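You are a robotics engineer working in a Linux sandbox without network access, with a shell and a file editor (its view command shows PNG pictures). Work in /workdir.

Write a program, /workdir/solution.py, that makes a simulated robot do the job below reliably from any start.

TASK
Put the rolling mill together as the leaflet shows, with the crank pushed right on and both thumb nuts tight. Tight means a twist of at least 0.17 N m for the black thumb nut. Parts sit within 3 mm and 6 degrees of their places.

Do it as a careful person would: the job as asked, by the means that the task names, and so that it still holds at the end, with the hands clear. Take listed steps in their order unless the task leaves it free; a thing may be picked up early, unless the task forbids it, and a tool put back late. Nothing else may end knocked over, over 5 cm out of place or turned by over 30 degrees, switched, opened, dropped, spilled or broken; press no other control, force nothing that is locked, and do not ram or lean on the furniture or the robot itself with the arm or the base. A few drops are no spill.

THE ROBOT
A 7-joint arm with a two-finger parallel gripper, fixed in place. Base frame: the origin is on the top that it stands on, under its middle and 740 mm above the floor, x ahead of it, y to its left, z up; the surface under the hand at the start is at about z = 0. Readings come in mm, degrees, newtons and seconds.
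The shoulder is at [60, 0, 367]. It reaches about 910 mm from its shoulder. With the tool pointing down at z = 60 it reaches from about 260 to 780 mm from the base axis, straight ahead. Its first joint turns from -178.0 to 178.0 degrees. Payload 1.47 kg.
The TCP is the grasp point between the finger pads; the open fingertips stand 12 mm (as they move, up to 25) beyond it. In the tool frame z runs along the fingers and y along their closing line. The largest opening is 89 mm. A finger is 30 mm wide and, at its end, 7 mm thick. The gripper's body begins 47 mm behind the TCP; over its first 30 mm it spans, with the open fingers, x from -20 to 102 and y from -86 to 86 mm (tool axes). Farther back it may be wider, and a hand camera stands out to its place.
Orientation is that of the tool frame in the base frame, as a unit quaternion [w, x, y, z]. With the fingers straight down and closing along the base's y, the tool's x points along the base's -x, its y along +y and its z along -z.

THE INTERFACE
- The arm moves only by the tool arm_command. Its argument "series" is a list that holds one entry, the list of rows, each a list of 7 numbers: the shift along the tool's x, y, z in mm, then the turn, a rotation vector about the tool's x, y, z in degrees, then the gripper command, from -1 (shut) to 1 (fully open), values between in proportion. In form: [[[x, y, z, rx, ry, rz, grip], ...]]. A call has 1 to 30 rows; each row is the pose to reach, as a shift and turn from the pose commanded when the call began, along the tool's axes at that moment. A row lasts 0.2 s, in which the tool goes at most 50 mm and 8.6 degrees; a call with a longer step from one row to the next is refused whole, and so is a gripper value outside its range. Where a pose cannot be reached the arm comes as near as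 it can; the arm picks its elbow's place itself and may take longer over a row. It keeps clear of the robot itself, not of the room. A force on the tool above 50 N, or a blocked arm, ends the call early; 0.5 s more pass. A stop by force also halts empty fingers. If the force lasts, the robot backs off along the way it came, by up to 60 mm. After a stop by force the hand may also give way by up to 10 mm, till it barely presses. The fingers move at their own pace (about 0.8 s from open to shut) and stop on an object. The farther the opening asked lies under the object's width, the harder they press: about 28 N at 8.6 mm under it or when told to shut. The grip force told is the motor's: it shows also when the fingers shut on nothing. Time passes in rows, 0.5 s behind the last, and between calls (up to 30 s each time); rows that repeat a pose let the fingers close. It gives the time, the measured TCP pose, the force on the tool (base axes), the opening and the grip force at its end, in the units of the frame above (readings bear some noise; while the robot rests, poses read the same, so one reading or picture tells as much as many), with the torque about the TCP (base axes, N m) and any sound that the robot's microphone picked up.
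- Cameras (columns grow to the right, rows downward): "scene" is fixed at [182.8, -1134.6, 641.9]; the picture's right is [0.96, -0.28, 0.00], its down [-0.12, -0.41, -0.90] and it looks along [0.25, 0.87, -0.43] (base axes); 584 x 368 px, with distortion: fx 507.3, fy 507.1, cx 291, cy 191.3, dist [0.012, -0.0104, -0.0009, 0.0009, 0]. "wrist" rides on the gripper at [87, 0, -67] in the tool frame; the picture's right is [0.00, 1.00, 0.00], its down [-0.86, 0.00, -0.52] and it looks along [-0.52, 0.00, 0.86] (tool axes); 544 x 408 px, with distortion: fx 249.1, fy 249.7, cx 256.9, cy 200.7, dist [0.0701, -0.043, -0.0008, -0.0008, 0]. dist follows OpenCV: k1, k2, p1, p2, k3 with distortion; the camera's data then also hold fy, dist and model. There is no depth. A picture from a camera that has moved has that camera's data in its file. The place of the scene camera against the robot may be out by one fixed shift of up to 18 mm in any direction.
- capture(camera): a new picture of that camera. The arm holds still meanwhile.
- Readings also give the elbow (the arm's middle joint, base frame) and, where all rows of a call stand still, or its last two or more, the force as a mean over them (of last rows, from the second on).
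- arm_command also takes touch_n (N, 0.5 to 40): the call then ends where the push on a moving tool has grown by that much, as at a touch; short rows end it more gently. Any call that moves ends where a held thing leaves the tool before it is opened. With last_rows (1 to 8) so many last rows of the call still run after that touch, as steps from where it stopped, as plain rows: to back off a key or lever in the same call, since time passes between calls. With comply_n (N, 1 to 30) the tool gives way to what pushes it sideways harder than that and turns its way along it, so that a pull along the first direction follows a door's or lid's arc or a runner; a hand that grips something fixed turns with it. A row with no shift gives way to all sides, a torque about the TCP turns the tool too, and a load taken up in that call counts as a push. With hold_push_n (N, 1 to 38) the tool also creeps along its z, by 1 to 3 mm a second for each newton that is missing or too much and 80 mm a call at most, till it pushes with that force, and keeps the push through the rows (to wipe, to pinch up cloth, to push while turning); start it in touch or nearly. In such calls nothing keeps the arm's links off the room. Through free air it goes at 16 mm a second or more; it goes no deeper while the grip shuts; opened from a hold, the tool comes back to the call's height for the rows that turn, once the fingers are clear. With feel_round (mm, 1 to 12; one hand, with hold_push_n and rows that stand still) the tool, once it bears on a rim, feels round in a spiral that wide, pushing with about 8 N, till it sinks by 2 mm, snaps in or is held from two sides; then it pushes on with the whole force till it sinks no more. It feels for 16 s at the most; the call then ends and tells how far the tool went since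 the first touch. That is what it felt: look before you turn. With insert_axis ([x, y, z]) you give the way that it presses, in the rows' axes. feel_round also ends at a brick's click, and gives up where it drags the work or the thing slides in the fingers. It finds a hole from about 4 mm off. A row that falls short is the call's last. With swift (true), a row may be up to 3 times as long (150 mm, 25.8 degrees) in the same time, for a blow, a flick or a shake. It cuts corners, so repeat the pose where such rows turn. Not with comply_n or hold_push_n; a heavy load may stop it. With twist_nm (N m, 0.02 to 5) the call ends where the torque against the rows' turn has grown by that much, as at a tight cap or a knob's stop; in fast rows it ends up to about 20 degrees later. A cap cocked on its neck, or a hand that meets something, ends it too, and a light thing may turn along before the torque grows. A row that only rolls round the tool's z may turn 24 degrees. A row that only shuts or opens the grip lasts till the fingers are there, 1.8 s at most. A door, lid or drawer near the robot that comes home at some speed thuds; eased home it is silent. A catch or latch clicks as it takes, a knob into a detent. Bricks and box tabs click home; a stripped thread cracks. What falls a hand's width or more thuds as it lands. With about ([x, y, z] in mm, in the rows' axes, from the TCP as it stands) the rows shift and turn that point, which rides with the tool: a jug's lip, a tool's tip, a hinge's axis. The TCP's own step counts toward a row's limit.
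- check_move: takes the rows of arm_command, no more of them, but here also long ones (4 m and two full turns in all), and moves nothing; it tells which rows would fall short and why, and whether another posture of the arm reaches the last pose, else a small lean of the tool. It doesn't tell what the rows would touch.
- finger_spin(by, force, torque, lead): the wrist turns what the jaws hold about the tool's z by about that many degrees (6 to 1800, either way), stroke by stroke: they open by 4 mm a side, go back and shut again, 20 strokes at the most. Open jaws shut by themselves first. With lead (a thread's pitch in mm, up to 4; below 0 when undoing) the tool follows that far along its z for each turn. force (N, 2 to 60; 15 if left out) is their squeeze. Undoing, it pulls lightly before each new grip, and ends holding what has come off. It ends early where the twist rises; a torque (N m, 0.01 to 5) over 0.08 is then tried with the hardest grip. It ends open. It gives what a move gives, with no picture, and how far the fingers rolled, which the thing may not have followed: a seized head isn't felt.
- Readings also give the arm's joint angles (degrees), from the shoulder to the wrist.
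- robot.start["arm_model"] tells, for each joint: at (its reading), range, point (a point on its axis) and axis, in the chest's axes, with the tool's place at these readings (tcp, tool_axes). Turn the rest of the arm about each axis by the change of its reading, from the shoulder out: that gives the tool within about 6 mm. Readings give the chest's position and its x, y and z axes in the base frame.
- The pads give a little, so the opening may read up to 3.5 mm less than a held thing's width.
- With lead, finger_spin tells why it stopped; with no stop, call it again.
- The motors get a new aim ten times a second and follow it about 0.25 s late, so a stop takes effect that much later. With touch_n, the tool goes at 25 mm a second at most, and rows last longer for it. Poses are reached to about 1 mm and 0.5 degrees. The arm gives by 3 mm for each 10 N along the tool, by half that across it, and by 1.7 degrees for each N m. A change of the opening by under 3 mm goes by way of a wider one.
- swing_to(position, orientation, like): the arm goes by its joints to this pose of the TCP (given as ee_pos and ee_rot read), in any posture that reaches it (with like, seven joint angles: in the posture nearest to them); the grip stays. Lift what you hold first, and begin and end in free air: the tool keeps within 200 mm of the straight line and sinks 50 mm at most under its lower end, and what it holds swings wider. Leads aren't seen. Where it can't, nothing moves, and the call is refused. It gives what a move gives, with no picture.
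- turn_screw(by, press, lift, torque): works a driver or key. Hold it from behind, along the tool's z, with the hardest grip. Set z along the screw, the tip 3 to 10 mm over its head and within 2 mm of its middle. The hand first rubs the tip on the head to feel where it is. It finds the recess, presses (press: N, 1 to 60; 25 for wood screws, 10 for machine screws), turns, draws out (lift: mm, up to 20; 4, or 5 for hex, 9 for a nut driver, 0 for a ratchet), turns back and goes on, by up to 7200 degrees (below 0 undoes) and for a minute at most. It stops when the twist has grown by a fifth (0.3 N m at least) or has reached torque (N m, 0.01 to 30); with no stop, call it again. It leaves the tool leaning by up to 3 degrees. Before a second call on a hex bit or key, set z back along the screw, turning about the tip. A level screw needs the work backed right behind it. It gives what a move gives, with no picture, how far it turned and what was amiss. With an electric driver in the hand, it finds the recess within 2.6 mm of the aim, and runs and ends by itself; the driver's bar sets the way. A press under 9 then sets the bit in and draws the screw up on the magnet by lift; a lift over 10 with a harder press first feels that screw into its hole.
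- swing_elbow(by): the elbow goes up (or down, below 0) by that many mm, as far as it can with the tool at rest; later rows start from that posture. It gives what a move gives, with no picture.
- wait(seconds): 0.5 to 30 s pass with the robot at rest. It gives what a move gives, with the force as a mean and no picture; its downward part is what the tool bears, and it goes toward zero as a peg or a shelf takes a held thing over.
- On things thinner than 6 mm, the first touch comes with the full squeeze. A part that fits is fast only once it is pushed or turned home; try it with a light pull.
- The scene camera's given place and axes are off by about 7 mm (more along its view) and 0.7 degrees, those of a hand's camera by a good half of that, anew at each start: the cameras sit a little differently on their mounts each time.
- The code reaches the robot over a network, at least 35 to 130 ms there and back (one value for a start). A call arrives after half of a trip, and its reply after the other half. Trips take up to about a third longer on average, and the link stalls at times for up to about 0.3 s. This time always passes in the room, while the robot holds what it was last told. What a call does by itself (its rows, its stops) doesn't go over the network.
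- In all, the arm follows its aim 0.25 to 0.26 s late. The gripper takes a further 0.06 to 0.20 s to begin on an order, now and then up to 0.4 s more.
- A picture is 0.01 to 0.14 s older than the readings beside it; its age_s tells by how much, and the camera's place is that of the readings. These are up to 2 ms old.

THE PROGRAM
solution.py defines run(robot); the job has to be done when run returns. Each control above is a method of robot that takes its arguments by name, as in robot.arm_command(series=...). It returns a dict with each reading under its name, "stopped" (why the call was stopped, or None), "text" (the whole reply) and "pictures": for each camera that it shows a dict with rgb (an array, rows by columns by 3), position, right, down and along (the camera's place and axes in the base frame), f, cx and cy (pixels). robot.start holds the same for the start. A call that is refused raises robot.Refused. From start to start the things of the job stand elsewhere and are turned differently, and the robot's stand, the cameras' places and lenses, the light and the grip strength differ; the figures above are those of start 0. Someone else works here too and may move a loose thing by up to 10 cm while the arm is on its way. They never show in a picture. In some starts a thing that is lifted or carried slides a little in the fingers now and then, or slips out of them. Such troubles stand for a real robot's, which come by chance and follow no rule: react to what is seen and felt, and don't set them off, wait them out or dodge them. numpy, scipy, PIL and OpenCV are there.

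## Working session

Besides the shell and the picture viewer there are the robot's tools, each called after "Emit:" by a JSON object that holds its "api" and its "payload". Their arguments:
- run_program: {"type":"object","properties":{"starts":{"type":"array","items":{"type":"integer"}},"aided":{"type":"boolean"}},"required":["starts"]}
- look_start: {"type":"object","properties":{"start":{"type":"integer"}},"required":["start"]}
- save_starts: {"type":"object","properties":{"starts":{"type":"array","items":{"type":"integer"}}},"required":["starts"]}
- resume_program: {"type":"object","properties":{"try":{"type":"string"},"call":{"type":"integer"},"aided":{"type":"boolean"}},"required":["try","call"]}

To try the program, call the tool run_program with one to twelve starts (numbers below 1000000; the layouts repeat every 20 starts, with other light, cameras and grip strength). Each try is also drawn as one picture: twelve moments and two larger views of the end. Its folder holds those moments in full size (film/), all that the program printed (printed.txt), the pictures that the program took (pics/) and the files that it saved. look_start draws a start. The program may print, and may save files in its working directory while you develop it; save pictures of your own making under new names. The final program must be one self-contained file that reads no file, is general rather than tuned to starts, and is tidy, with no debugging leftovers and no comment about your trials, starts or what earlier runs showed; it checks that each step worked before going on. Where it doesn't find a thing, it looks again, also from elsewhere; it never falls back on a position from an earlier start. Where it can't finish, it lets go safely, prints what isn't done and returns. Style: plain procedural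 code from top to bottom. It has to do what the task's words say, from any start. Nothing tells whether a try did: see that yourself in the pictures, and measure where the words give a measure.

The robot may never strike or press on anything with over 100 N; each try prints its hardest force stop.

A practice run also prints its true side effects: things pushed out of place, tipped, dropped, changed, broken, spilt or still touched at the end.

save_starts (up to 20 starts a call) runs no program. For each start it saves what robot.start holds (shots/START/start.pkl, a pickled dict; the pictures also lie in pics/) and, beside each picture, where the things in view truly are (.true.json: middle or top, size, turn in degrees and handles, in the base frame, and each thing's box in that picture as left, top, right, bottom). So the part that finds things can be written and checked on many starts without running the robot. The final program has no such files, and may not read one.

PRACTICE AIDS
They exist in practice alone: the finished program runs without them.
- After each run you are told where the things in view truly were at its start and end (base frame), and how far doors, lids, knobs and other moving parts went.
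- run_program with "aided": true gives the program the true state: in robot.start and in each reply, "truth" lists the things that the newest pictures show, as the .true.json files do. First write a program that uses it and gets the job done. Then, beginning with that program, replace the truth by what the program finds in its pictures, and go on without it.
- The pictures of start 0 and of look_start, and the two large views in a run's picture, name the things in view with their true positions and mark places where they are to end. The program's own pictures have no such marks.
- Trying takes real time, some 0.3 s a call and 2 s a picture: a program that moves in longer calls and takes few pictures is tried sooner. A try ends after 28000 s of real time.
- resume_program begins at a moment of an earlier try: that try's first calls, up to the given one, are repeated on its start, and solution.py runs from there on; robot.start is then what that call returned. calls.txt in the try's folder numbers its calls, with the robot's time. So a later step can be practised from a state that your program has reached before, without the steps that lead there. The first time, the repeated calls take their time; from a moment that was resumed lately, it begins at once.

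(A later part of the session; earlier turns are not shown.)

```bash
cd /workdir; cat src/h_work.py
```

```text
# ---------------------------------------------------------------- handling

def known(kind):
    return next(thing for thing in things if thing["kind"] == kind)


def besides(part):
    return [thing for thing in things if thing is not part]


def screens_for(part):
    held = [dict(kind=now["held"]["kind"], pose=now["tool"] @ now["held"]["grip"])] if now["held"] else []
    return [t for t in besides(part) if t["kind"] != "roller tray" or "roller" in part["kind"]] + held


def feel_toward(goal, outward, marks, force, beyond=5):
    """Move along a line to just beyond the goal, slowly at the marked distances from it, till the tool
    meets something. How far short of the goal it ends."""
    places, place = [], (now["aim"] - goal)[:3, 3] @ outward
    while place > -beyond:
        ahead = [mark + 2.5 for mark in marks if mark - 3 < place] or [place]
        place = max(place - 45, min(place - 1.7, max(ahead)), -beyond)
        places.append(shift(*outward * place) @ goal)
    arrived = follow(places, touch_n=force)
    short = (now["tool"] - goal)[:3, 3] @ outward
    if not arrived:
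        now["aim"] = shift(*outward * short) @ goal
    return short


def set_fingers(opening):
    follow([now["aim"]], opening)


def rested(kind, pose):
    """The pose put flat on what lies under it, if it nearly is; else None."""
    model = MODELS[kind]
    middle = carry(pose, model["middle"])
    for rest in model["rests"]:
        up = pose[:3, :3] @ rest[2, :3]
        if kind in ROUND:
            along, rise = pose[:3, :3] @ ROUND[kind], rest[2, :3] @ ROUND[kind]
            up = rise * along + np.sqrt(max(0, 1 - rise ** 2)) * unit(Z - along[2] * along)
        flat = shift(*middle) @ turn(unit(np.cross(up, Z)) * angle_between(up, Z)) @ shift(*-middle) @ pose
        drops = floors_for(kind, middle) - carry(flat, model["corners"])[:, 2].min()
        flat = shift(z=min(drops, key=abs)) @ flat
        if np.abs(carry(flat, model["corners"]) - carry(pose, model["corners"]))[:, 2].max() < 2.4 and up[2] > 0:
            return flat


def adopt(found, place, **marks):
    """Take the likeliest of the parts found near a place into the known things."""
    part = max(found, key=lambda part: part["merit"] - np.linalg.norm((centre_of(part) - place)[:2]) / 1000, default=None)
    if part:
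        part.update(marks)
        things.append(part)
    return part


def examine(part, hints=()):
    """Look from two sides at where a part was thought to be, and put what is found there in its stead."""
    kind, place = part["kind"], centre_of(part)
    try:
        views = views_of(place, 2, 150 + 1.2 * MODELS[kind]["radius"], 70)
    finally:
        things[:] = besides(part)
    note("examine", views[0]); note("examine2", views[1])  #dev
    found = find_parts(views, [kind], place, 120, closely=3, hints=[part["pose"], *hints])
    log("  examine", kind, place.round(), [(round(float(t["merit"]), 2), centre_of(t).round().tolist(), round(angle_between(t["pose"][:3, 2], Z))) for t in found[:3]])  #dev
    new = adopt([t for t in found if t["merit"] > 0.35], place, handled=part.get("handled"), examined=True)
    if new:
        new["sure"] = np.linalg.norm(centre_of(new) - place) < (45 if new["merit"] > 0.5 else 15)
    else:
        doubts.append(dict(part))
    return new


def hunt(kind, place, hints=()):
    """Look from all sides round a place for a part that was dropped or moved there."""
    place = np.r_[place[:2], 25]
    views = views_of(place, 4, 290, 85)
    for view in views: note("hunt", view)  #dev
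    found = find_parts(views, [kind], place, 240, closely=6, hints=hints)
    log("  hunt", kind, place.round(), [(round(float(t["merit"]), 2), centre_of(t).round().tolist(), round(angle_between(t["pose"][:3, 2], Z))) for t in found[:3]])  #dev
    return adopt([t for t in found if t["merit"] > 0.33], place, handled=True)


def confirm(part, picture):
    """Sharpen a part's pose with a new picture from near by."""
    kind, screens = part["kind"], screens_for(part)
    flat = rested(kind, part["pose"])
    pose = refine(kind, part["pose"] if flat is None else flat, [picture], ON_TABLE, (5, 3, 2, 1.5, 1), screens)
    distance = differ(pose, part["pose"])[0]
    if flat is None:
        pose = refine(kind, pose, [picture] + part["views"], LOOSE, (2, 1.5, 1, 1), screens)
    merit = agreement(kind, pose, [picture], screens, 0.4)
    log(f"  confirm flat={flat is not None} merit {merit:.2f} moved {distance:.1f} {np.round(differ(pose, part['pose']), 1)} tilt {angle_between(pose[:3, 2], Z):.0f}")  #dev
    if merit < (0.42 if part.get("examined") else 0.5) or distance > 5:
        doubts.extend([dict(part)] * (merit > 0.2))
        raise Trouble("it doesn't lie as it seemed to")
    part["pose"] = pose


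def fit_in_hand(picture, pose, play):
    """How well, and in which pose, the held part fits a picture."""
    MODELS["fingers"] = make_model(finger_solids(now["gap"] + 1)[::2], spacing=9)
    kind, tool = now["held"]["kind"], now["tool"]
    views, screens = [dict(picture, free=np.ones_like(picture["free"]))], [dict(kind="fingers", pose=tool)]
    pose = refine(kind, pose, views, np.array(play), (4, 2.5, 1.5, 1, 1), screens, axes=tool[:3, :3], most=400)
    return agreement(kind, pose, views, screens, 0.3), pose


def measure_grip(picture):
    """Read from a picture how the part sits between the fingers, where it may have slid down."""
    part = now["held"]
    before = now["tool"] @ part["grip"]
    fits = [fit_in_hand(picture, shift(z=-drop) @ before, (0.15, 1, 0, 0, 0.2, 0)) for drop in range(11)]
    drop = np.argmax([merit - 0.05 * (k > 0) for k, (merit, _) in enumerate(fits)])
    merit, pose = fits[drop]
    log(f"  grip {merit:.2f} drop {drop}", np.round([f[0] for f in fits], 2) if drop else "", "SLID" * int(drop > 0))  #dev
    part["grip"] = inverse(now["tool"]) @ pose
    if merit < min(0.4, 0.8 * part["merit"]):
        part["tries"] = np.inf
        raise Trouble("it has turned in the fingers")


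def reach_for(part, hold):
    """Bring the open fingers round a part, after a last look at it. The tool's pose for the grasp."""
    like = inverse(part["pose"]) @ hold["pose"]
    travel(hold["pose"] @ inverse(hold["grip"]) @ shift(z=-STAND_OFF), hold["back_posture"], hold["opening"])
    part["sure"], now["retreat"] = False, [now["aim"]]
    picture = snap()
    note("before", picture)  #dev
    confirm(part, picture)
    tool = part["pose"] @ like @ inverse(hold["grip"])
    straight(tool @ shift(z=-24), pace=22)
    if feel_toward(tool, -tool[:3, 2], [], 6, 0) > 3:
        awkward.append(tool)
        raise Trouble("the fingers met something")
    return tool


def pick(part, hold):
    """Grasp a part and lift it clear."""
    tool = reach_for(part, hold)
    set_fingers(0)
    log(f"  grasp off {(inverse(tool) @ now['tool'])[:3, 3].round(1)} gap {now['gap']} of {hold['width']} force {now['force']}")  #dev
    if now["gap"] < 4 or not hold["rough"] and not -4.5 < now["gap"] - hold["width"] < 2.5:
        set_fingers(hold["opening"])
        awkward.append(tool)
        doubts.append(dict(part))
        raise Trouble("the grasp missed")
    picture = snap()
    miss = (inverse(now["tool"]) @ tool)[:3, 3]
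    things[:] = besides(part)
    part.update(grip=shift(miss[0], 0, miss[2]) @ hold["grip"], gap=now["gap"], width=hold["width"], handled=True, views=[],
                tries=np.inf if hold["rough"] else 0)
    now.update(held=part, retreat=[shift(*step) @ tool for step in hold["way"]])
    note("closed", picture)  #dev
    merit, pose = fit_in_hand(picture, now["tool"] @ part["grip"], (1, 1.5, 0, 0, 0.3, 0))
    log(f"  closed {merit:.2f} {((carry(pose, MODELS[part['kind']]['middle']) - carry(now['tool'] @ part['grip'], MODELS[part['kind']]['middle'])) @ now['tool'][:3, :3]).round(1)} {differ(pose, now['tool'] @ part['grip'])[1]:.1f}")  #dev
    part.update(grip=inverse(now["tool"]) @ pose, merit=merit)
    draw_back()


def draw_back():
    """Leave a tight place by the way that was noted on coming in."""
    way = [now["aim"], *now["retreat"]]
    follow([pose for a, b in zip(way, way[1:]) for pose in between(a, b, 20)])
    now["retreat"] = []


def let_go(hold):
    """Open the fingers and draw them back."""
    part = now["held"]
    part["pose"] = now["tool"] @ part["grip"]
    things.append(part)
    now.update(held=None, retreat=[now["aim"] @ shift(z=-back) for back in (10, 22, 40, STAND_OFF)])
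    set_fingers(hold["opening"])
    draw_back()


def present_grasp():
    return one_grasp(inverse(now["held"]["grip"]), now["held"]["width"])


def put_down(poses=()):
    """Set the held part down in one of the poses, or else wherever it can rest."""
    part = now["held"]
    rests = MODELS[part["kind"]]["rests"] + [now["tool"] @ part["grip"]]
    holds = poses and choose_grasp(set_downs(part, poses, present_grasp()))
    holds = holds or choose_grasp(set_downs(part, resting_poses(part, rests), present_grasp()))
    if not holds:
        raise Trouble("no place to put it down")
    tool = holds[0]["pose"] @ inverse(part["grip"])
    travel(shift(*LIFT[-1]) @ tool, holds[0]["clear_posture"])
    now["retreat"] = [now["aim"]]
    note("aside", snap())  #dev
    straight(shift(z=25) @ tool, pace=25)
    short = feel_toward(tool, Z, [10, 5, 0], 4, 8)
    log(f"  put down short {short:.1f} {bool(now['stopped'])} force {now['force']} tilt {angle_between(holds[0]['pose'][:3, 2], Z):.0f}")  #dev
    let_go(holds[0])
    flat = rested(part["kind"], part["pose"])
    part.update(sure=flat is not None and flat[2, 2] > 0.99 and part["tries"] == 0, merit=1, examined=False)


def free_spots(part, count):
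    """Level places on the table or a tray, in easy reach and far from all other things."""
    trays = [t for t in things if "tray" in t["kind"]]
    outline_points = np.vstack([carry(t["pose"], MODELS[t["kind"]]["corners"]) for t in trays + [known("frame")]])
    hull = ConvexHull(outline_points[:, :2]).equations
    spots = np.array([upright_tool(azimuth, radius, 4, 0)[:3, 3] for azimuth in range(-90, 91, 3) for radius in range(300, 601, 20)])
    on_tray = np.max([inside(t, spots) for t in trays], 0) > 0
    rim = np.min([np.abs((np.abs(carry(inverse(t["pose"]), spots)[:, :2]) - MODELS[t["kind"]]["half"][:2]).max(1)) for t in trays], 0)
    rim = np.where(on_tray, rim, np.minimum(rim, -(spots[:, :2] @ hull[:, :2].T + hull[:, 2]).max(1)))
    clear = np.full(len(spots), 130.0)
    for thing in besides(part):
        skin = carry(thing["pose"], MODELS[thing["kind"]]["skin"])
        skin = skin[skin[:, 2] > 9]
        if len(skin):
            clear = np.minimum(clear, np.where(inside(thing, spots + 10 * Z) > 0, 0, KDTree(skin[:, :2]).query(spots[:, :2])[0]))
    merits = np.minimum(clear, rim - MODELS[part["kind"]]["half"][:2].max() + 95) - np.abs(np.linalg.norm((spots - now["shoulder"])[:, :2], axis=1) - 430) / 5
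    merits[rim < 25] = -np.inf
    chosen = []
    for _ in range(count):
        best = merits.argmax()
        chosen.append(np.r_[spots[best, :2], 8 * on_tray[best]])
        merits[np.linalg.norm(spots - spots[best], axis=1) < 70] = -np.inf
    return chosen


LIFT = [Z * 20, Z * 60]


def resting_poses(part, attitudes):
    """Poses of a part on free spots, in each of the attitudes and turned every way."""
    model = MODELS[part["kind"]]
    return [shift(*spot) @ turn(Z * yaw) @ shift(*-carry(rest, model["middle"])[:2], -carry(rest, model["corners"])[:, 2].min()) @ rest
            for spot in free_spots(part, 2) for rest in attitudes for yaw in range(0, 360, 30)]


def set_downs(part, poses, choice=None):
    """The table of grasps for setting a part down in one of the poses; upright is liked best."""
    table = holds_at(part["kind"], poses, LIFT, besides(part), choice, fall=12)
    for name in ("costs", "guesses"):
        table[name] += [angle_between(pose[:3, 2], Z) / 8 for pose in poses]
    return table
```

```bash
cd /workdir; cat src/i_job.py
```

```text
# --------------------------------------------------------------- the steps

def make_step(kind, x, y, z, mouth):
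    """A part's seat in the frame's axes, the way that leads clear of it, and how far out on that way it first meets its guide."""
    rise = 162 - z - MODELS[kind]["corners"][:, 2].min()
    way = [X * 36, X * 36 + Z * rise / 2, X * 36 + Z * rise] if kind == "crank" else [Z * rise * share for share in (0.25, 0.5, 1)]
    return dict(kind=kind, place=shift(x, y, z), way=way, mouth=mouth)


NUT_TRAVEL = 6
STEPS = [make_step("bearing", -40, 0, 50, 76), make_step("bearing", 40, 0, 50, 76), make_step("long roller", 0, 0, 66, 28),
         make_step("bearing", -40, 0, 81, 45), make_step("bearing", 40, 0, 81, 45), make_step("grooved roller", 0, 0, 97, 28),
         make_step("pressure block", -40, 0, 112, 14), make_step("pressure block", 40, 0, 112, 14),
         make_step("guard", -63.3, 0, 12.2, 6), make_step("plate", 0, 0, 126, 22.4),
         make_step("nut", 40, 40, 136 + NUT_TRAVEL, 6.4), make_step("nut", -40, -40, 136 + NUT_TRAVEL, 6.4),
         make_step("gear", -40, 0, 136, 13.5), make_step("gear", 40, 0, 136, 13.5), make_step("handle", 0, 0, 136, 13.5),
         make_step("crank", 64.5, 0, 66, 28)]


def seat_of(step):
    return known("frame")["pose"] @ step["place"]


def way_of(step):
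    return [known("frame")["pose"][:3, :3] @ shifted for shifted in step["way"]]


def seats(step, others, choice=None):
    return holds_at(step["kind"], like_poses(step["kind"], seat_of(step)), way_of(step), others, choice)


def sits(part, step):
    kind, pose, seat = part["kind"], part["pose"], seat_of(step)
    if kind in ROUND:
        angle = angle_between(pose[:3, :3] @ ROUND[kind], seat[:3, :3] @ ROUND[kind])
    else:
        angle = min(differ(pose, like)[1] for like in like_poses(kind, seat))
    log(f"  sits {(inverse(seat) @ pose)[:3, 3].round(1)} {angle:.1f}") if differ(pose, seat)[0] < 30 else 0  #dev
    return differ(pose, seat)[0] < 2.7 and angle < 5.5


def move_mill(change):
    for thing in things:
        if thing.get("seated"):
            thing["pose"] = change @ thing["pose"]


def sight_mill(picture, kind="frame"):
    """Follow the mill's small shifts by one of its big parts."""
    anchor = known(kind)
    screens = screens_for(anchor)
    pose = refine(kind, anchor["pose"], [picture], ON_TABLE, (4, 2.5, 1.5, 1), screens, most=600)
    merit = agreement(kind, pose, [picture], screens, 0.15)
    log(f"  {kind} merit {merit:.2f} moved {(inverse(anchor['pose']) @ pose)[:2, 3].round(1)} {yaw_of(inverse(anchor['pose']) @ pose):.1f}")  #dev
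    if merit < 0.33 or differ(pose, anchor["pose"])[0] > 6:
        known("frame")["sure"] = False
        raise Trouble("the mill isn't where it was")
    if differ(pose, anchor["pose"])[0] < 3.5:
        pose = refine(kind, anchor["pose"], [picture], np.array([0.3, 0.3, 0, 0, 0, 0.2]), (3, 2, 1.5, 1), screens, most=600)
        log(f"   firm {(inverse(anchor['pose']) @ pose)[:2, 3].round(1)} {yaw_of(inverse(anchor['pose']) @ pose):.1f}")  #dev
    move_mill(pose @ inverse(anchor["pose"]))


def find_mill_again():
    frame = known("frame")
    views = views_of(centre_of(frame), 3, 340, 100)
    found = find_frame(views)
    starts = [frame["pose"]] + ([] if found is None else [found, found @ turn(Z * 180)])
    poses = [refine("frame", start, views, ON_TABLE, (5, 3, 2, 1.5, 1), most=600) for start in starts]
    merits = [agreement("frame", pose, views) - differ(pose, frame["pose"])[1] / 1500 for pose in poses]
    log("  mill again", np.round(merits, 2), [np.round(differ(pose, frame["pose"]), 1) for pose in poses])  #dev
    if max(merits) < 0.2:
        raise Trouble("the mill isn't to be seen")
    move_mill(poses[np.argmax(merits)] @ inverse(frame["pose"]))
    frame["sure"] = True


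def locate(step):
    """A loose part for a step, with its pose well known; None if there is none to be found."""
    kind, arcs, leads = step["kind"], ARCS * 2, []
    for _ in range(30):
        loose = [thing for thing in things if thing["kind"] == kind and not thing.get("seated")]
        part = max(loose, key=lambda part: (bool(part.get("handled")), part["sure"], part["merit"]), default=None)
        if part and part["sure"]:
            return part
        if part:
            if not examine(part) and part["merit"] > 0.45:
                hunt(kind, centre_of(part))
        elif leads:
            things.append(leads.pop(0))
        elif arcs:
            leads = find_parts(sweep(*arcs.pop(0)), [kind], centre_of(known("frame")), 560)[:3]
            log("  leads", kind, [(round(float(t["merit"]), 2), centre_of(t).round().tolist(), round(angle_between(t["pose"][:3, 2], Z))) for t in leads])  #dev


def plan_aside(part, lift):
    """A hold that takes a part to a free spot, as upright as may be, and its pose there; or None."""
    kind, pose = part["kind"], part["pose"]
    lying, rough = holds_at(kind, like_poses(kind, pose), lift, besides(part)), holds_at(kind, [pose], lift, besides(part), rough_grasps(part))
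    better = [[rest] for rest in MODELS[kind]["rests"] if rest[2, 2] > pose[2, 2] + 0.3]
    for table, attitudes in [(lying, attitudes) for attitudes in better + [[pose]]] + [(rough, [pose])]:
        holds = choose_grasp(table, set_downs(part, resting_poses(part, attitudes), table["choice"]))
        if holds:
            return part, holds[0], [holds[1]["pose"]]


def plan_move(part, step):
    """What to pick up, by which hold, and where to put it down if no one grasp takes the part to its seat."""
    kind, others, lift = part["kind"], besides(part), LIFT
    if distances(MODELS[kind], part["pose"][None], MODELS["frame"], known("frame")["pose"])[0] < 6 and centre_of(part)[2] > 30:
        lift = way_of(step) if differ(part["pose"], seat_of(step))[0] < step["mouth"] else [Z * 20, Z * 50, Z * (185 - centre_of(part)[2])]
    lying, seated = holds_at(kind, like_poses(kind, part["pose"]), lift, others), seats(step, others)
    direct = choose_grasp(lying, seated)
    if direct and direct[0]["cost"] < 7:
        return part, direct[0], []
    aside = set_downs(part, resting_poses(part, MODELS[kind]["rests"][:1]))
    for _ in range(12):
        second = choose_grasp(aside, seated)
        if not second or direct and direct[0]["cost"] < second[0]["cost"] + 3:
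            break
        first = choose_grasp(lying, set_downs(part, like_poses(kind, second[0]["pose"])))
        if first:
            return part, first[0], [first[1]["pose"]]
        aside["costs"][:, second[0]["column"]] = aside["guesses"][:, second[0]["column"]] = np.inf
    plan = (part, direct[0], []) if direct else plan_aside(part, lift)
    neighbours = [t for t in others if t["kind"] in WANTED and not t.get("seated") and differ(t["pose"], part["pose"])[0] < 130]
    for neighbour in sorted(neighbours, key=lambda t: differ(t["pose"], part["pose"])[0]):
        plan = plan or plan_aside(neighbour, LIFT)
    if not plan:
        save("stuck")  #dev
        part["sure"] = False
        doubts.append(dict(part))
        raise Trouble("no way to grasp it")
    return plan


def press(outward, force, **options):
    follow([now["aim"]] * 2, hold_push_n=force, insert_axis=(-outward @ now["aim"][:3, :3]).tolist(), **options)


def insert(step, hold):
    """Bring the held part over its seat, set it in by feel, and look whether it sits."""
    part, kind = now["held"], step["kind"]
    like = inverse(seat_of(step)) @ hold["pose"]
    travel(shift(*hold["way"][-1]) @ hold["pose"] @ inverse(part["grip"]), hold["clear_posture"])
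    picture = snap()
    note("hover", picture)  #dev
    measure_grip(picture)
    sight_mill(picture, "plate" if kind in ("gear", "handle") else "frame")
    part["tries"] += 1
    goal, outward = seat_of(step) @ like @ inverse(part["grip"]), unit(way_of(step)[0])
    mouth = shift(*outward * (step["mouth"] + 4)) @ goal
    corner = [shift(*way_of(step)[0]) @ goal] * (kind == "crank")
    now["retreat"] = [*corner, now["aim"]]
    for pose in [*corner, mouth]:
        straight(pose, pace=20)
    base = now["force"]  #dev
    short = feel_toward(goal, outward, [step["mouth"], 0], 8, 10)
    log(f"  insert off {(inverse(seat_of(step)) @ (now['tool'] - goal))[:3, 3].round(1)} {bool(now['stopped'])} force {((now['force'] - base) @ seat_of(step)[:3, :3]).round(1)} gap {now['gap']}")  #dev
    for _ in range(3):
        if short > 2:
            press(outward, 12, feel_round=3)
            short = (now["tool"] - goal)[:3, 3] @ outward
            log("  feel:", now["stopped"], (inverse(seat_of(step)) @ (now['tool'] - goal))[:3, 3].round(1), ((now['force'] - base) @ seat_of(step)[:3, :3]).round(1), now["text"].count("heard") and now["text"].split("heard")[1])  #dev
            note("feel", snap())  #dev
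    if short > min(5, step["mouth"] - 3) or short < -7:
        raise Trouble("it won't go in")
    thuds = now["thuds"]
    let_go(hold)
    part["pose"] = seat_of(step) @ like
    picture, screens = snap(), screens_for(part)
    note("after", picture)  #dev
    pose = refine(kind, part["pose"], [picture], np.array([1, 1, 1, 3, 3, 3]) + 4 * np.r_[np.abs(step["way"][0]) > 0, 0, 0, 0], screens=screens, axes=seat_of(step)[:3, :3])
    merit = agreement(kind, pose, [picture], screens, 0.2)
    log(f"  after merit {merit:.2f}")  #dev
    quiet = thuds == now["thuds"]
    part["sure"] = quiet and merit > 0.52 and sits(dict(part, pose=pose), step)
    if not part["sure"] and not examine(part) and not hunt(kind, centre_of(part)) and quiet and abs(short) < 2:
        things.append(dict(part, sure=True))


def get_clear(step):
    """After a trouble: draw back, and look for what was dropped or moved."""
    part, place = now["held"], now["tool"][:3, 3]
    if part and abs(now["gap"] - part["gap"]) > 4:
        now["held"] = None
        set_fingers(0)
        part.update(gap=now["gap"], width=round(now["gap"]), tries=np.inf)
        now["held"] = part if now["gap"] > 3 else None
    draw_back()
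    if not known("frame")["sure"]:
        find_mill_again()
    if part and not now["held"]:
        hunt(step["kind"], place, [seat_of(step)])


def fit(step):
    """Get a part onto its seat, with new attempts where something goes wrong."""
    for _ in range(20):
        try:
            get_clear(step)
            if now["held"]:
                holds = now["held"]["tries"] < 2 and choose_grasp(seats(step, things, present_grasp()))
                if holds:
                    insert(step, holds[0])
                else:
                    put_down()
                continue
            part = locate(step)
            if not part:
                break
            if sits(part, step):
                part["seated"] = True
                return part
            part, hold, aside = plan_move(part, step)
            log(f" {part['kind']} {'ROUGH ' * hold['rough']}aside={bool(aside)} cost {hold['cost']:.1f} lean {angle_between((hold['pose'] @ inverse(hold['grip']))[:3, 2], -Z):.0f} call {now['robot'].calls} t={now['clock']:.0f}")  #dev
            pick(part, hold)
            if aside:
                put_down(aside)
        except (Trouble, now["robot"].Refused) as trouble:
            print(f"{step['kind']}: {trouble}")
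    raise Trouble(f"the {step['kind']} couldn't be fitted")


def spin_nut(tool, loosen):
    """Come down round a nut and turn it till the twist is well over what is asked. True if it got there."""
    now["retreat"] = [now["aim"]]
    straight(tool @ shift(z=-20), pace=22)
    if feel_toward(tool, Z, [], 6, 0) > 2.5:
        raise Trouble("the fingers met something")
    for by in [-240] * loosen + [1800] * 3:
        reply = reading(now["robot"].finger_spin(by=by, force=15, torque=0.26 if by > 0 else 0.4, lead=float(np.sign(by))))
        now.update(aim=now["tool"], opening=now["gap"])
        log("  spin", reply["clock"], (inverse(tool) @ now['tool'])[:3, 3].round(1), reply["fingers rolled"], reply["strokes"], reply["stopped"], now["text"].count("heard") and now["text"].split("heard")[1])  #dev
        if now["stopped"] and by > 0:
            break
    tight = "torque asked for" in (now["stopped"] or "")
    set_fingers(max(now["gap"], 36))
    now["retreat"] = [now["aim"] @ shift(z=-back) for back in (10, 22, 40, STAND_OFF)]
    draw_back()
    return tight


def tighten(nut, step):
    """Screw down a nut that has been set on its stud, and see that it bears on the plate."""
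    spin, tight = one_grasp(shift(z=10.5) @ turn(X * 180) @ shift(z=4.5 - fingertip(25)), 25), False
    for attempt in range(5):
        try:
            get_clear(step)
            holds = choose_grasp(holds_at("nut", like_poses("nut", nut["pose"]), LIFT[:1], besides(nut), spin))
            if not holds:
                break
            tool = holds[0]["pose"] @ inverse(holds[0]["grip"])
            travel(tool @ shift(z=-STAND_OFF), holds[0]["back_posture"], holds[0]["opening"])
            picture, screens, before = snap(), screens_for(nut), nut["pose"]
            note("nut", picture)  #dev
            sight_mill(picture)
            poses = [refine("nut", shift(z=-down) @ seat_of(step), [picture], np.r_[0, 0, 9, 0, 0, 0], screens=screens) for down in (0, 3, 6)]
            nut["pose"] = max(poses, key=lambda pose: agreement("nut", pose, [picture], screens))
            rise = (nut["pose"] - seat_of(step))[2, 3] + NUT_TRAVEL
            log(f"  nut rise {rise:.1f} merit {agreement('nut', nut['pose'], [picture], screens):.2f} tight {tight}")  #dev
            if tight and rise < 2.5:
                return
            tight = spin_nut(shift(*(nut["pose"] - before)[:3, 3]) @ tool, loosen=tight)
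        except (Trouble, now["robot"].Refused) as trouble:
            print(f"nut: {trouble}")
    raise Trouble("a nut couldn't be tightened")


def lacking(kind):
    return sum(thing["kind"] == kind for thing in things) < WANTED[kind]


def take_stock(pictures):
    """Find the loose parts: first those that are plainly seen, then the rest between them."""
    for plainly in (True, False):
        for part in find_parts(pictures, list(filter(lacking, WANTED)), centre_of(known("frame")), 560):
            kind, pose = part["kind"], part["pose"]
            part["sure"] = part["merit"] > 0.52 and rested(kind, pose) is not None and (pose[2, 2] > 0.9 or "roller" in kind)
            if lacking(kind) and (part["sure"] if plainly else part["merit"] > 0.33):
                things.append(part)


def survey():
    """Find the frame, the easel, the trays and the parts, and the camera's true seat on the hand."""
    del things[1:]
    take_posture()
    pose = upright_tool(-35, 250, 350, 0)
    travel(pose, posture_at(pose))
    pictures = [snap()]
    now["white"] = white_of(pictures)
    for arc in ARCS:
        pictures += sweep(*arc)
        pose = find_frame(pictures)
        if pose is not None:
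            break
    else:
        raise Trouble("the frame isn't to be found")
    frame = dict(kind="frame", pose=pose, seated=True, sure=True)
    frame["pose"] = refine("frame", pose, best_views(pictures, centre_of(frame), 8), ON_TABLE, (4, 3, 2, 1.5), calibrate=True)
    things.append(frame)
    things.append(find_easel(pictures))
    pictures += views_of(centre_of(frame), 4, 260, 85)
    views = best_views(pictures, centre_of(frame), 10)
    pose = max([frame["pose"], frame["pose"] @ turn(Z * 180)], key=lambda pose: agreement("frame", pose, views))
    frame["pose"] = refine("frame", pose, views, ON_TABLE, (4, 3, 2, 1.5, 1, 1), calibrate=True, most=600)
    log(f"frame {frame['pose'][:2, 3].round(1)} {yaw_of(frame['pose']):.1f} merit {agreement('frame', frame['pose'], views):.2f} easel {things[2]['merit']:.2f} mount {now['mount'][:3, 3].round(1)} {turn_of(now['mount']).round(2)} white {now['white'].round(2)}")  #dev
    if agreement("frame", frame["pose"], views) < 0.3:
        raise Trouble("the frame isn't clearly seen")
    places = list(plain_oblongs(pictures, 276, 250, 2))
    for place in sorted(places, key=lambda place: differ(place, now["tool"])[0]):
        pictures += views_of(place[:3, 3], 2, 330, 100)
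    things.extend(find_trays(pictures, places))
    pickle.dump(dict(pictures=slim(pictures), things=slim(things), mount=now["mount"], white=now["white"]), open("survey.pkl", "wb"))  #dev
    take_stock(pictures)
    log("found", " ".join(f"{t['kind'][:4]} {t['merit']:.2f}{'' if t.get('sure', 1) else '?'}" for t in things[2:]))  #dev


def withdraw():
    """Put down what is still held, and raise the hand clear of everything."""
    if now["held"] and now["gap"] < 3:
        now["held"] = None
    draw_back()
    if now["held"]:
        put_down()
    pose = upright_tool(azimuth_of(now["tool"][:3, 3]), 400, 360, 0)
    travel(pose, posture_at(pose), FULL_OPENING)


def insist(action):
    """Carry an action out, in up to three goes. True if it got done."""
    for _ in range(3):
        try:
            action()
            return True
        except (Trouble, now["robot"].Refused) as trouble:
            print(trouble)
    return False


def run(robot):
    first = dev_begin(robot)  #dev
    if first is None:  #dev
        first = 0 if insist(survey) else None  #dev
    left = STEPS[first:] if first is not None else list(STEPS)  #dev
    #final begin(robot)
    #final left = list(STEPS)
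    try:
        if first is None:  #dev
        #final if not insist(survey):
            raise Trouble("the table couldn't be made out")
        while left:
            save(16 - len(left))  #dev
            part = fit(left[0])
            if part["kind"] == "nut" and os.path.exists("/workdir/my/nospin"): left.pop(0); continue  #dev
            if part["kind"] == "nut":
                tighten(part, left[0])
            left.pop(0)
    except Trouble as trouble:
        print(f"Not done: {', '.join(step['kind'] for step in left)} ({trouble})")
    insist(withdraw)
    save("end")  #dev
```

```bash
cd /workdir; cat src/d_sight.py src/d_match.py
```

```text
# ---------------------------------------------------------------- pictures

now = {"mount": np.eye(4), "white": np.ones(3), "bias": np.zeros(3)}


def make_picture(raw, gap):
    """A picture of the hand camera, with a mask of what the fingers leave free."""
    told = shift(*raw["position"])
    told[:3, :3] = Rotation.from_matrix(np.transpose([raw["right"], raw["down"], raw["along"]])).as_matrix()
    picture = dict(rgb=raw["rgb"], told=told, focus=np.array([raw["f"], raw.get("fy", raw["f"])]),
                   centre=np.array([raw["cx"], raw["cy"]]), dist=np.array(raw.get("dist", np.zeros(5))))
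    covered = np.zeros(raw["rgb"].shape[:2], np.uint8)
    for solid in finger_solids(gap) + PALM[:1]:
        seen = carry(inverse(LENS_ON_TOOL @ now["mount"]), solid["corners"])
        pixels = seen[:, :2] / np.maximum(seen[:, 2:], 8) * picture["focus"] + picture["centre"]
        cv2.fillConvexPoly(covered, cv2.convexHull(pixels.astype(np.int32)), 1)
    covered[int(picture["centre"][1] + 0.7 * picture["focus"][1]):] = 1
    picture["free"] = cv2.erode(1 - cv2.dilate(covered, np.ones((25, 25))), np.ones((7, 7)), borderValue=0)
    return picture


def eye_of(picture):
    return (picture["told"] @ now["mount"])[:3, 3]


def project(picture, points, mount=None):
    """Pixels of points; those out of the lens's field get a pixel far outside."""
    seen = carry(inverse(picture["told"] @ (now["mount"] if mount is None else mount)), points)
    depth = np.maximum(seen[..., 2], 1e-3)
    x, y = seen[..., 0] / depth, seen[..., 1] / depth
    k1, k2, p1, p2, k3 = picture["dist"]
    r = x * x + y * y
    scale = 1 + r * (k1 + r * (k2 + r * k3)) + 2 * (p1 * y + p2 * x)
    pixels = np.stack([x * scale + p2 * r, y * scale + p1 * r], -1) * picture["focus"] + picture["centre"]
    return np.where(r[..., None] < 2.3, pixels, -1e4)


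def sample(image, pixels, how=cv2.INTER_LINEAR):
    """An image's values at an array of pixels; zero outside it."""
    grid = pixels.astype(np.float32).reshape(-1, pixels.shape[-2], 2)
    return cv2.remap(image, grid, None, how).reshape(pixels.shape[:-1] + image.shape[2:])


def in_view(picture, pixels):
    return sample(picture["free"], pixels, cv2.INTER_NEAREST) > 0


def white_of(pictures):
    """The colour in which the camera shows the arm's white base."""
    spots = np.array([now["shoulder"] + (0, y, z) for y in (-10, 0, 10) for z in range(-230, -140, 10)])
    colours = np.vstack([sample(p["rgb"] * p["free"][..., None], project(p, spots)) for p in pictures]).astype(float)
    colours = colours[(colours.min(1) > 100) & (colours.max(1) < 250) & (colours.min(1) > 0.7 * colours.max(1))]
    return np.median(colours / colours[:, 1:2], 0) if len(colours) else np.ones(3)


PAINTS = ("plain", "blue", "yellow", "red", "bronze", "dark")


def paints(picture):
    """For each pixel, from 0 to 255, how well it matches each paint."""
    def above(value, low, high):
        return np.clip((value - low) / (high - low), 0, 1)

    if "paints" not in picture:
        rgb = cv2.GaussianBlur(picture["rgb"], (0, 0), 0.7).astype(np.float32) / now["white"].astype(np.float32) + 6
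        r, g, b = cv2.split(rgb)
        warm, ruddy, golden = (r - b) / (r + b), (r - g) / (r + g), (g - b) / (g + b)
        light = rgb.max(2)
        around = cv2.resize(cv2.medianBlur(picture["rgb"][::4, ::4], 21), light.shape[::-1]) / now["white"] + 6
        on_wood = above((around[..., 0] - around[..., 2]) / (around[..., 0] + around[..., 2]) - warm, 0.1, 0.17)
        layers = [above(warm, 0.17, 0.11), above(warm, -0.1, -0.18),
                  above(golden, 0.2, 0.3) * above(ruddy - 0.2 * golden, 0.12, 0.06) * above(light, 50, 80),
                  above(ruddy, 0.27, 0.37) * above(golden, 0.18, 0.1), above(warm, 0.36, 0.48) * above(ruddy, 0.08, 0.13) * above(golden, 0.12, 0.2),
                  np.maximum(above(light / around.max(2), 0.85, 0.6), 0.8 * on_wood) * above(warm, 0.16, 0.08) * above(warm, -0.24, -0.16)]
        picture["paints"] = (255 * np.dstack(layers)).astype(np.uint8)
    return picture["paints"]


# ---------------------------------------------------------------- matching

things = [dict(kind="stand", pose=np.eye(4))]


def shades(picture):
    if "shades" not in picture:
        picture["shades"] = cv2.GaussianBlur((picture["rgb"] / np.float32(255)) ** np.float32(0.8), (0, 0), 0.6)
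    return picture["shades"]


def grain(picture):
    """The direction of the edge at each pixel, as a complex number of twice its angle; near 0 where there is none."""
    if "grain" not in picture:
        slope = (cv2.Sobel(shades(picture), -1, 1, 0) + 1j * cv2.Sobel(shades(picture), -1, 0, 1)) / 8
        field = (slope ** 2).sum(2) / ((np.abs(slope) ** 2).sum(2) + 0.03 ** 2)
        picture["grain"] = (field * picture["free"]).astype(np.complex64)
    return picture["grain"]


def centre_of(thing):
    return carry(thing["pose"], MODELS[thing["kind"]]["middle"])


def screened(points, eye, screens):
    """Which points are hidden from an eye by other things."""
    behind = np.zeros(len(points), bool)
    for thing in screens:
        model, back = MODELS[thing["kind"]], inverse(thing["pose"])
        rays, to_thing = unit(points - eye), centre_of(thing) - eye
        near = np.flatnonzero(to_thing @ to_thing - (rays @ to_thing) ** 2 < model["radius"] ** 2)
        if len(near):
            behind[near] |= hidden(model["solids"], carry(back, points[near]), carry(back, eye))
    return behind


def outline(model, pose, picture, most, screens=()):
    """Some of the model's edge points that a picture shows, their pixels, and the way across each edge."""
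    eye = eye_of(picture)
    local = carry(inverse(pose), eye) - model["middle"]
    span = np.linalg.norm(local)
    key = (*np.round(local / span * 12).tolist(), round(np.log(span) * 4))
    if key not in model["sights"]:
        model["sights"][key] = edges_in_sight(model, local + model["middle"]).astype(np.int16)
    seen = model["sights"][key]
    seen = seen[np.linspace(0, len(seen) - 1, min(most, len(seen))).astype(int)]
    points = carry(pose, model["points"][seen])
    pixels, ahead = project(picture, np.stack([points, points + model["tangents"][seen] @ pose[:3, :3].T]))
    keep = in_view(picture, pixels) & ~screened(points, eye, screens) & (np.abs(ahead - pixels).max(1) * span > 60)
    return model["points"][seen[keep]], pixels[keep], unit(ahead - pixels)[keep, ::-1] * (1, -1), keep.mean()


def nearest_edges(picture, pixels, across, spread):
    """How far along each given direction the nearest clear edge lies, and how clear it is."""
    steps = np.arange(-2 * spread - 2, 2 * spread + 2.01, 0.5)
    line = pixels[:, None] + steps[:, None] * across[:, None]
    before, profile, after = [sample(shades(picture), line + k * across[:, None, ::-1] * (1, -1), cv2.INTER_CUBIC)
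                              for k in (-1, 0, 1)]
    profile = (before + profile + after) / 3
    slope = np.linalg.norm(profile[:, 2:] - profile[:, :-2], axis=2)
    slope *= slope > 0.6 * np.linalg.norm(after - before, axis=2)[:, 1:-1]
    a, b, c = slope[:, :-2], slope[:, 1:-1], slope[:, 2:]
    merit = ((b >= a) & (b > c)) * np.minimum(b, 0.15) * np.exp(-0.5 * (steps[2:-2] / spread) ** 2)
    best = merit.argmax(1)
    a, b, c, merit = (v[np.arange(len(pixels)), best] for v in (a, b, c, merit))
    offset = steps[2:-2][best] + 0.25 * (a - c) / np.minimum(a - 2 * b + c, -1e-9)
    return offset * (merit > 0), np.clip((b - 0.015) / 0.05, 0, 1) * (merit > 0)


LOOSE = np.array([20, 20, 20, 15, 15, 15.0])
ON_TABLE = np.array([20, 20, 0, 0, 0, 15.0])


def refine(kind, pose, pictures, play=LOOSE, spreads=(2.5, 1.5, 1, 1), screens=(), calibrate=False, most=300, axes=np.eye(3)):
    """Draw a model's edges onto those of the pictures. Play is how far the pose may give, along and
    about the axes; with calibrate the camera's seat on the hand gives too."""
    model = MODELS[kind]
    play = np.r_[play, np.array([8, 8, 8, 1, 1, 1.0]) * calibrate]
    free, gone = np.flatnonzero(play), np.zeros(12)

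    def changed(step):
        middle = carry(pose, model["middle"])
        return (shift(*(middle + axes @ step[:3])) @ turn(axes @ step[3:6]) @ shift(*-middle) @ pose,
                now["mount"] @ shift(*step[6:9]) @ turn(step[9:]))

    for spread in spreads:
        trials = [changed(0.1 * np.eye(12)[k]) for k in free]
        rates, offsets, weights = [np.zeros((0, len(free)))], [[]], [[]]
        for picture in pictures:
            points, pixels, across, _ = outline(model, pose, picture, most, screens)
            if len(points) > 5:
                offset, clear = nearest_edges(picture, pixels, across, spread)
                moved = np.array([project(picture, carry(p, points), m) for p, m in trials])
                rates.append(10 * np.sum((moved - pixels) * across, 2).T)
                offsets.append(offset)
                weights.append(clear)
        rates, offsets, weights = np.vstack(rates), np.concatenate(offsets), np.concatenate(weights)
        step, pull = np.zeros(12), 4 / play[free] ** 2
        for k in range(6):
            trust = weights / (1 + ((offsets - rates @ step[free]) / (spread * max(0.5, 1.1 - 0.2 * k))) ** 2)
            step[free] = np.linalg.solve(rates.T @ (rates * trust[:, None]) + np.diag(pull + 0.05),
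                                         rates.T @ (trust * offsets) - pull * gone[free])
        pose, now["mount"] = changed(step)
        gone += step
    return pose


def agreement(kind, pose, pictures, screens=(), least=0.6):
    """The share of a model's edges that the pictures bear out, from 0 to 1; less if they show under a least part of it."""
    found, total = 0, 0
    for picture in pictures:
        points, pixels, across, share = outline(MODELS[kind], pose, picture, 300, screens)
        if len(points) > 5:
            offset, clear = nearest_edges(picture, pixels, across, 1)
            found += share * np.mean(clear * np.exp(-0.5 * (offset / 0.8) ** 2))
            total += share
    return found / max(total, least)


def search(kind, place, pictures, rests, floors, reach, pitch):
    """The best pose for each way to lie, among all turns and shifts that bring the model's paint near a place."""
    model = MODELS[kind]
    spot, grid = model["core"].mean(0), np.arange(-reach, reach + 0.1, pitch)
    arm = np.linalg.norm((model["corners"] - spot)[:, :2], axis=1).max()
    blurs = [max(0.1, 0.4 * pitch * p["focus"][0] / np.linalg.norm(eye_of(p) - place) - 0.5) for p in pictures]
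    fields = [cv2.GaussianBlur(np.dstack([grain(p).real, grain(p).imag]), (0, 0), blur).view(np.complex64)[..., 0]
              for p, blur in zip(pictures, blurs)]
    results = []
    for rest in rests:
        rest = shift(z=-carry(rest, model["corners"])[:, 2].min()) @ rest
        misses = np.abs(floors + carry(rest, spot)[2] - place[2])
        feet = floors[misses < misses.min() + 25]
        shifts = np.array(list(itertools.product(grid, grid, feet - feet[0])))
        rest = shift(*-carry(rest, spot)[:2], feet[0]) @ rest
        period = model["period"] if abs(rest[2, 2]) > 0.999 else 360
        yaws = np.linspace(0, period, int(np.radians(period) * max(arm, 25) / pitch / 1.6) + 1, endpoint=False)
        poses = [shift(*place[:2]) @ turn(Z * yaw) @ rest for yaw in yaws]
        scores = np.zeros((len(poses), len(shifts)), np.float32)
        for picture, field in zip(pictures, fields):
            middle = carry(poses[0], spot)
            moves = np.round(project(picture, middle + shifts) - project(picture, middle)).astype(int) @ (1, field.shape[1])
            for k, pose in enumerate(poses):
                _, pixels, across, share = outline(model, pose, picture, 70)
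                if len(pixels):
                    cells = np.round(pixels).astype(int) @ (1, field.shape[1])
                    wanted = ((across @ (1, -1j)) ** 2).astype(np.complex64)
                    scores[k] += (field.take(moves[:, None] + cells, mode="clip") @ wanted).real * share / len(cells)
        k, j = np.unravel_index(scores.argmax(), scores.shape)
        results.append((scores[k, j] / len(pictures), shift(*shifts[j]) @ poses[k]))
    return sorted(results, key=lambda result: -result[0])


def best_views(pictures, point, count, screens=()):
    """The nearest pictures in which a point is in plain view."""
    around = point + np.array([(0, 0, 0), (15, 0, 0), (-15, 0, 0), (0, 15, 0), (0, -15, 0)])
    clear = [p for p in pictures if np.mean(in_view(p, project(p, around)) & ~screened(around, eye_of(p), screens)) > 0.7]
    return sorted(clear, key=lambda p: np.linalg.norm(eye_of(p) - point))[:count]


def vote(pictures, middle, reach, height, pitch, screens=()):
    """A level grid of points and, for each paint, how well all the pictures that see a point agree on it."""
    steps = np.arange(-reach, reach + 0.1, pitch)
    grid = np.stack(np.meshgrid(middle[0] + steps, middle[1] + steps, height, indexing="ij"), -1)[:, :, 0]
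    total, count = np.zeros(grid.shape[:2] + (len(PAINTS),)), np.zeros(grid.shape[:2])
    for picture in pictures:
        pixels = project(picture, grid)
        seen = in_view(picture, pixels)
        seen[seen] = ~screened(grid[seen], eye_of(picture), screens)
        total += sample(paints(picture), pixels, cv2.INTER_NEAREST) * seen[..., None] / 255
        count += seen
    return grid, total / np.maximum(count, min(len(pictures), 2.5))[..., None]
```

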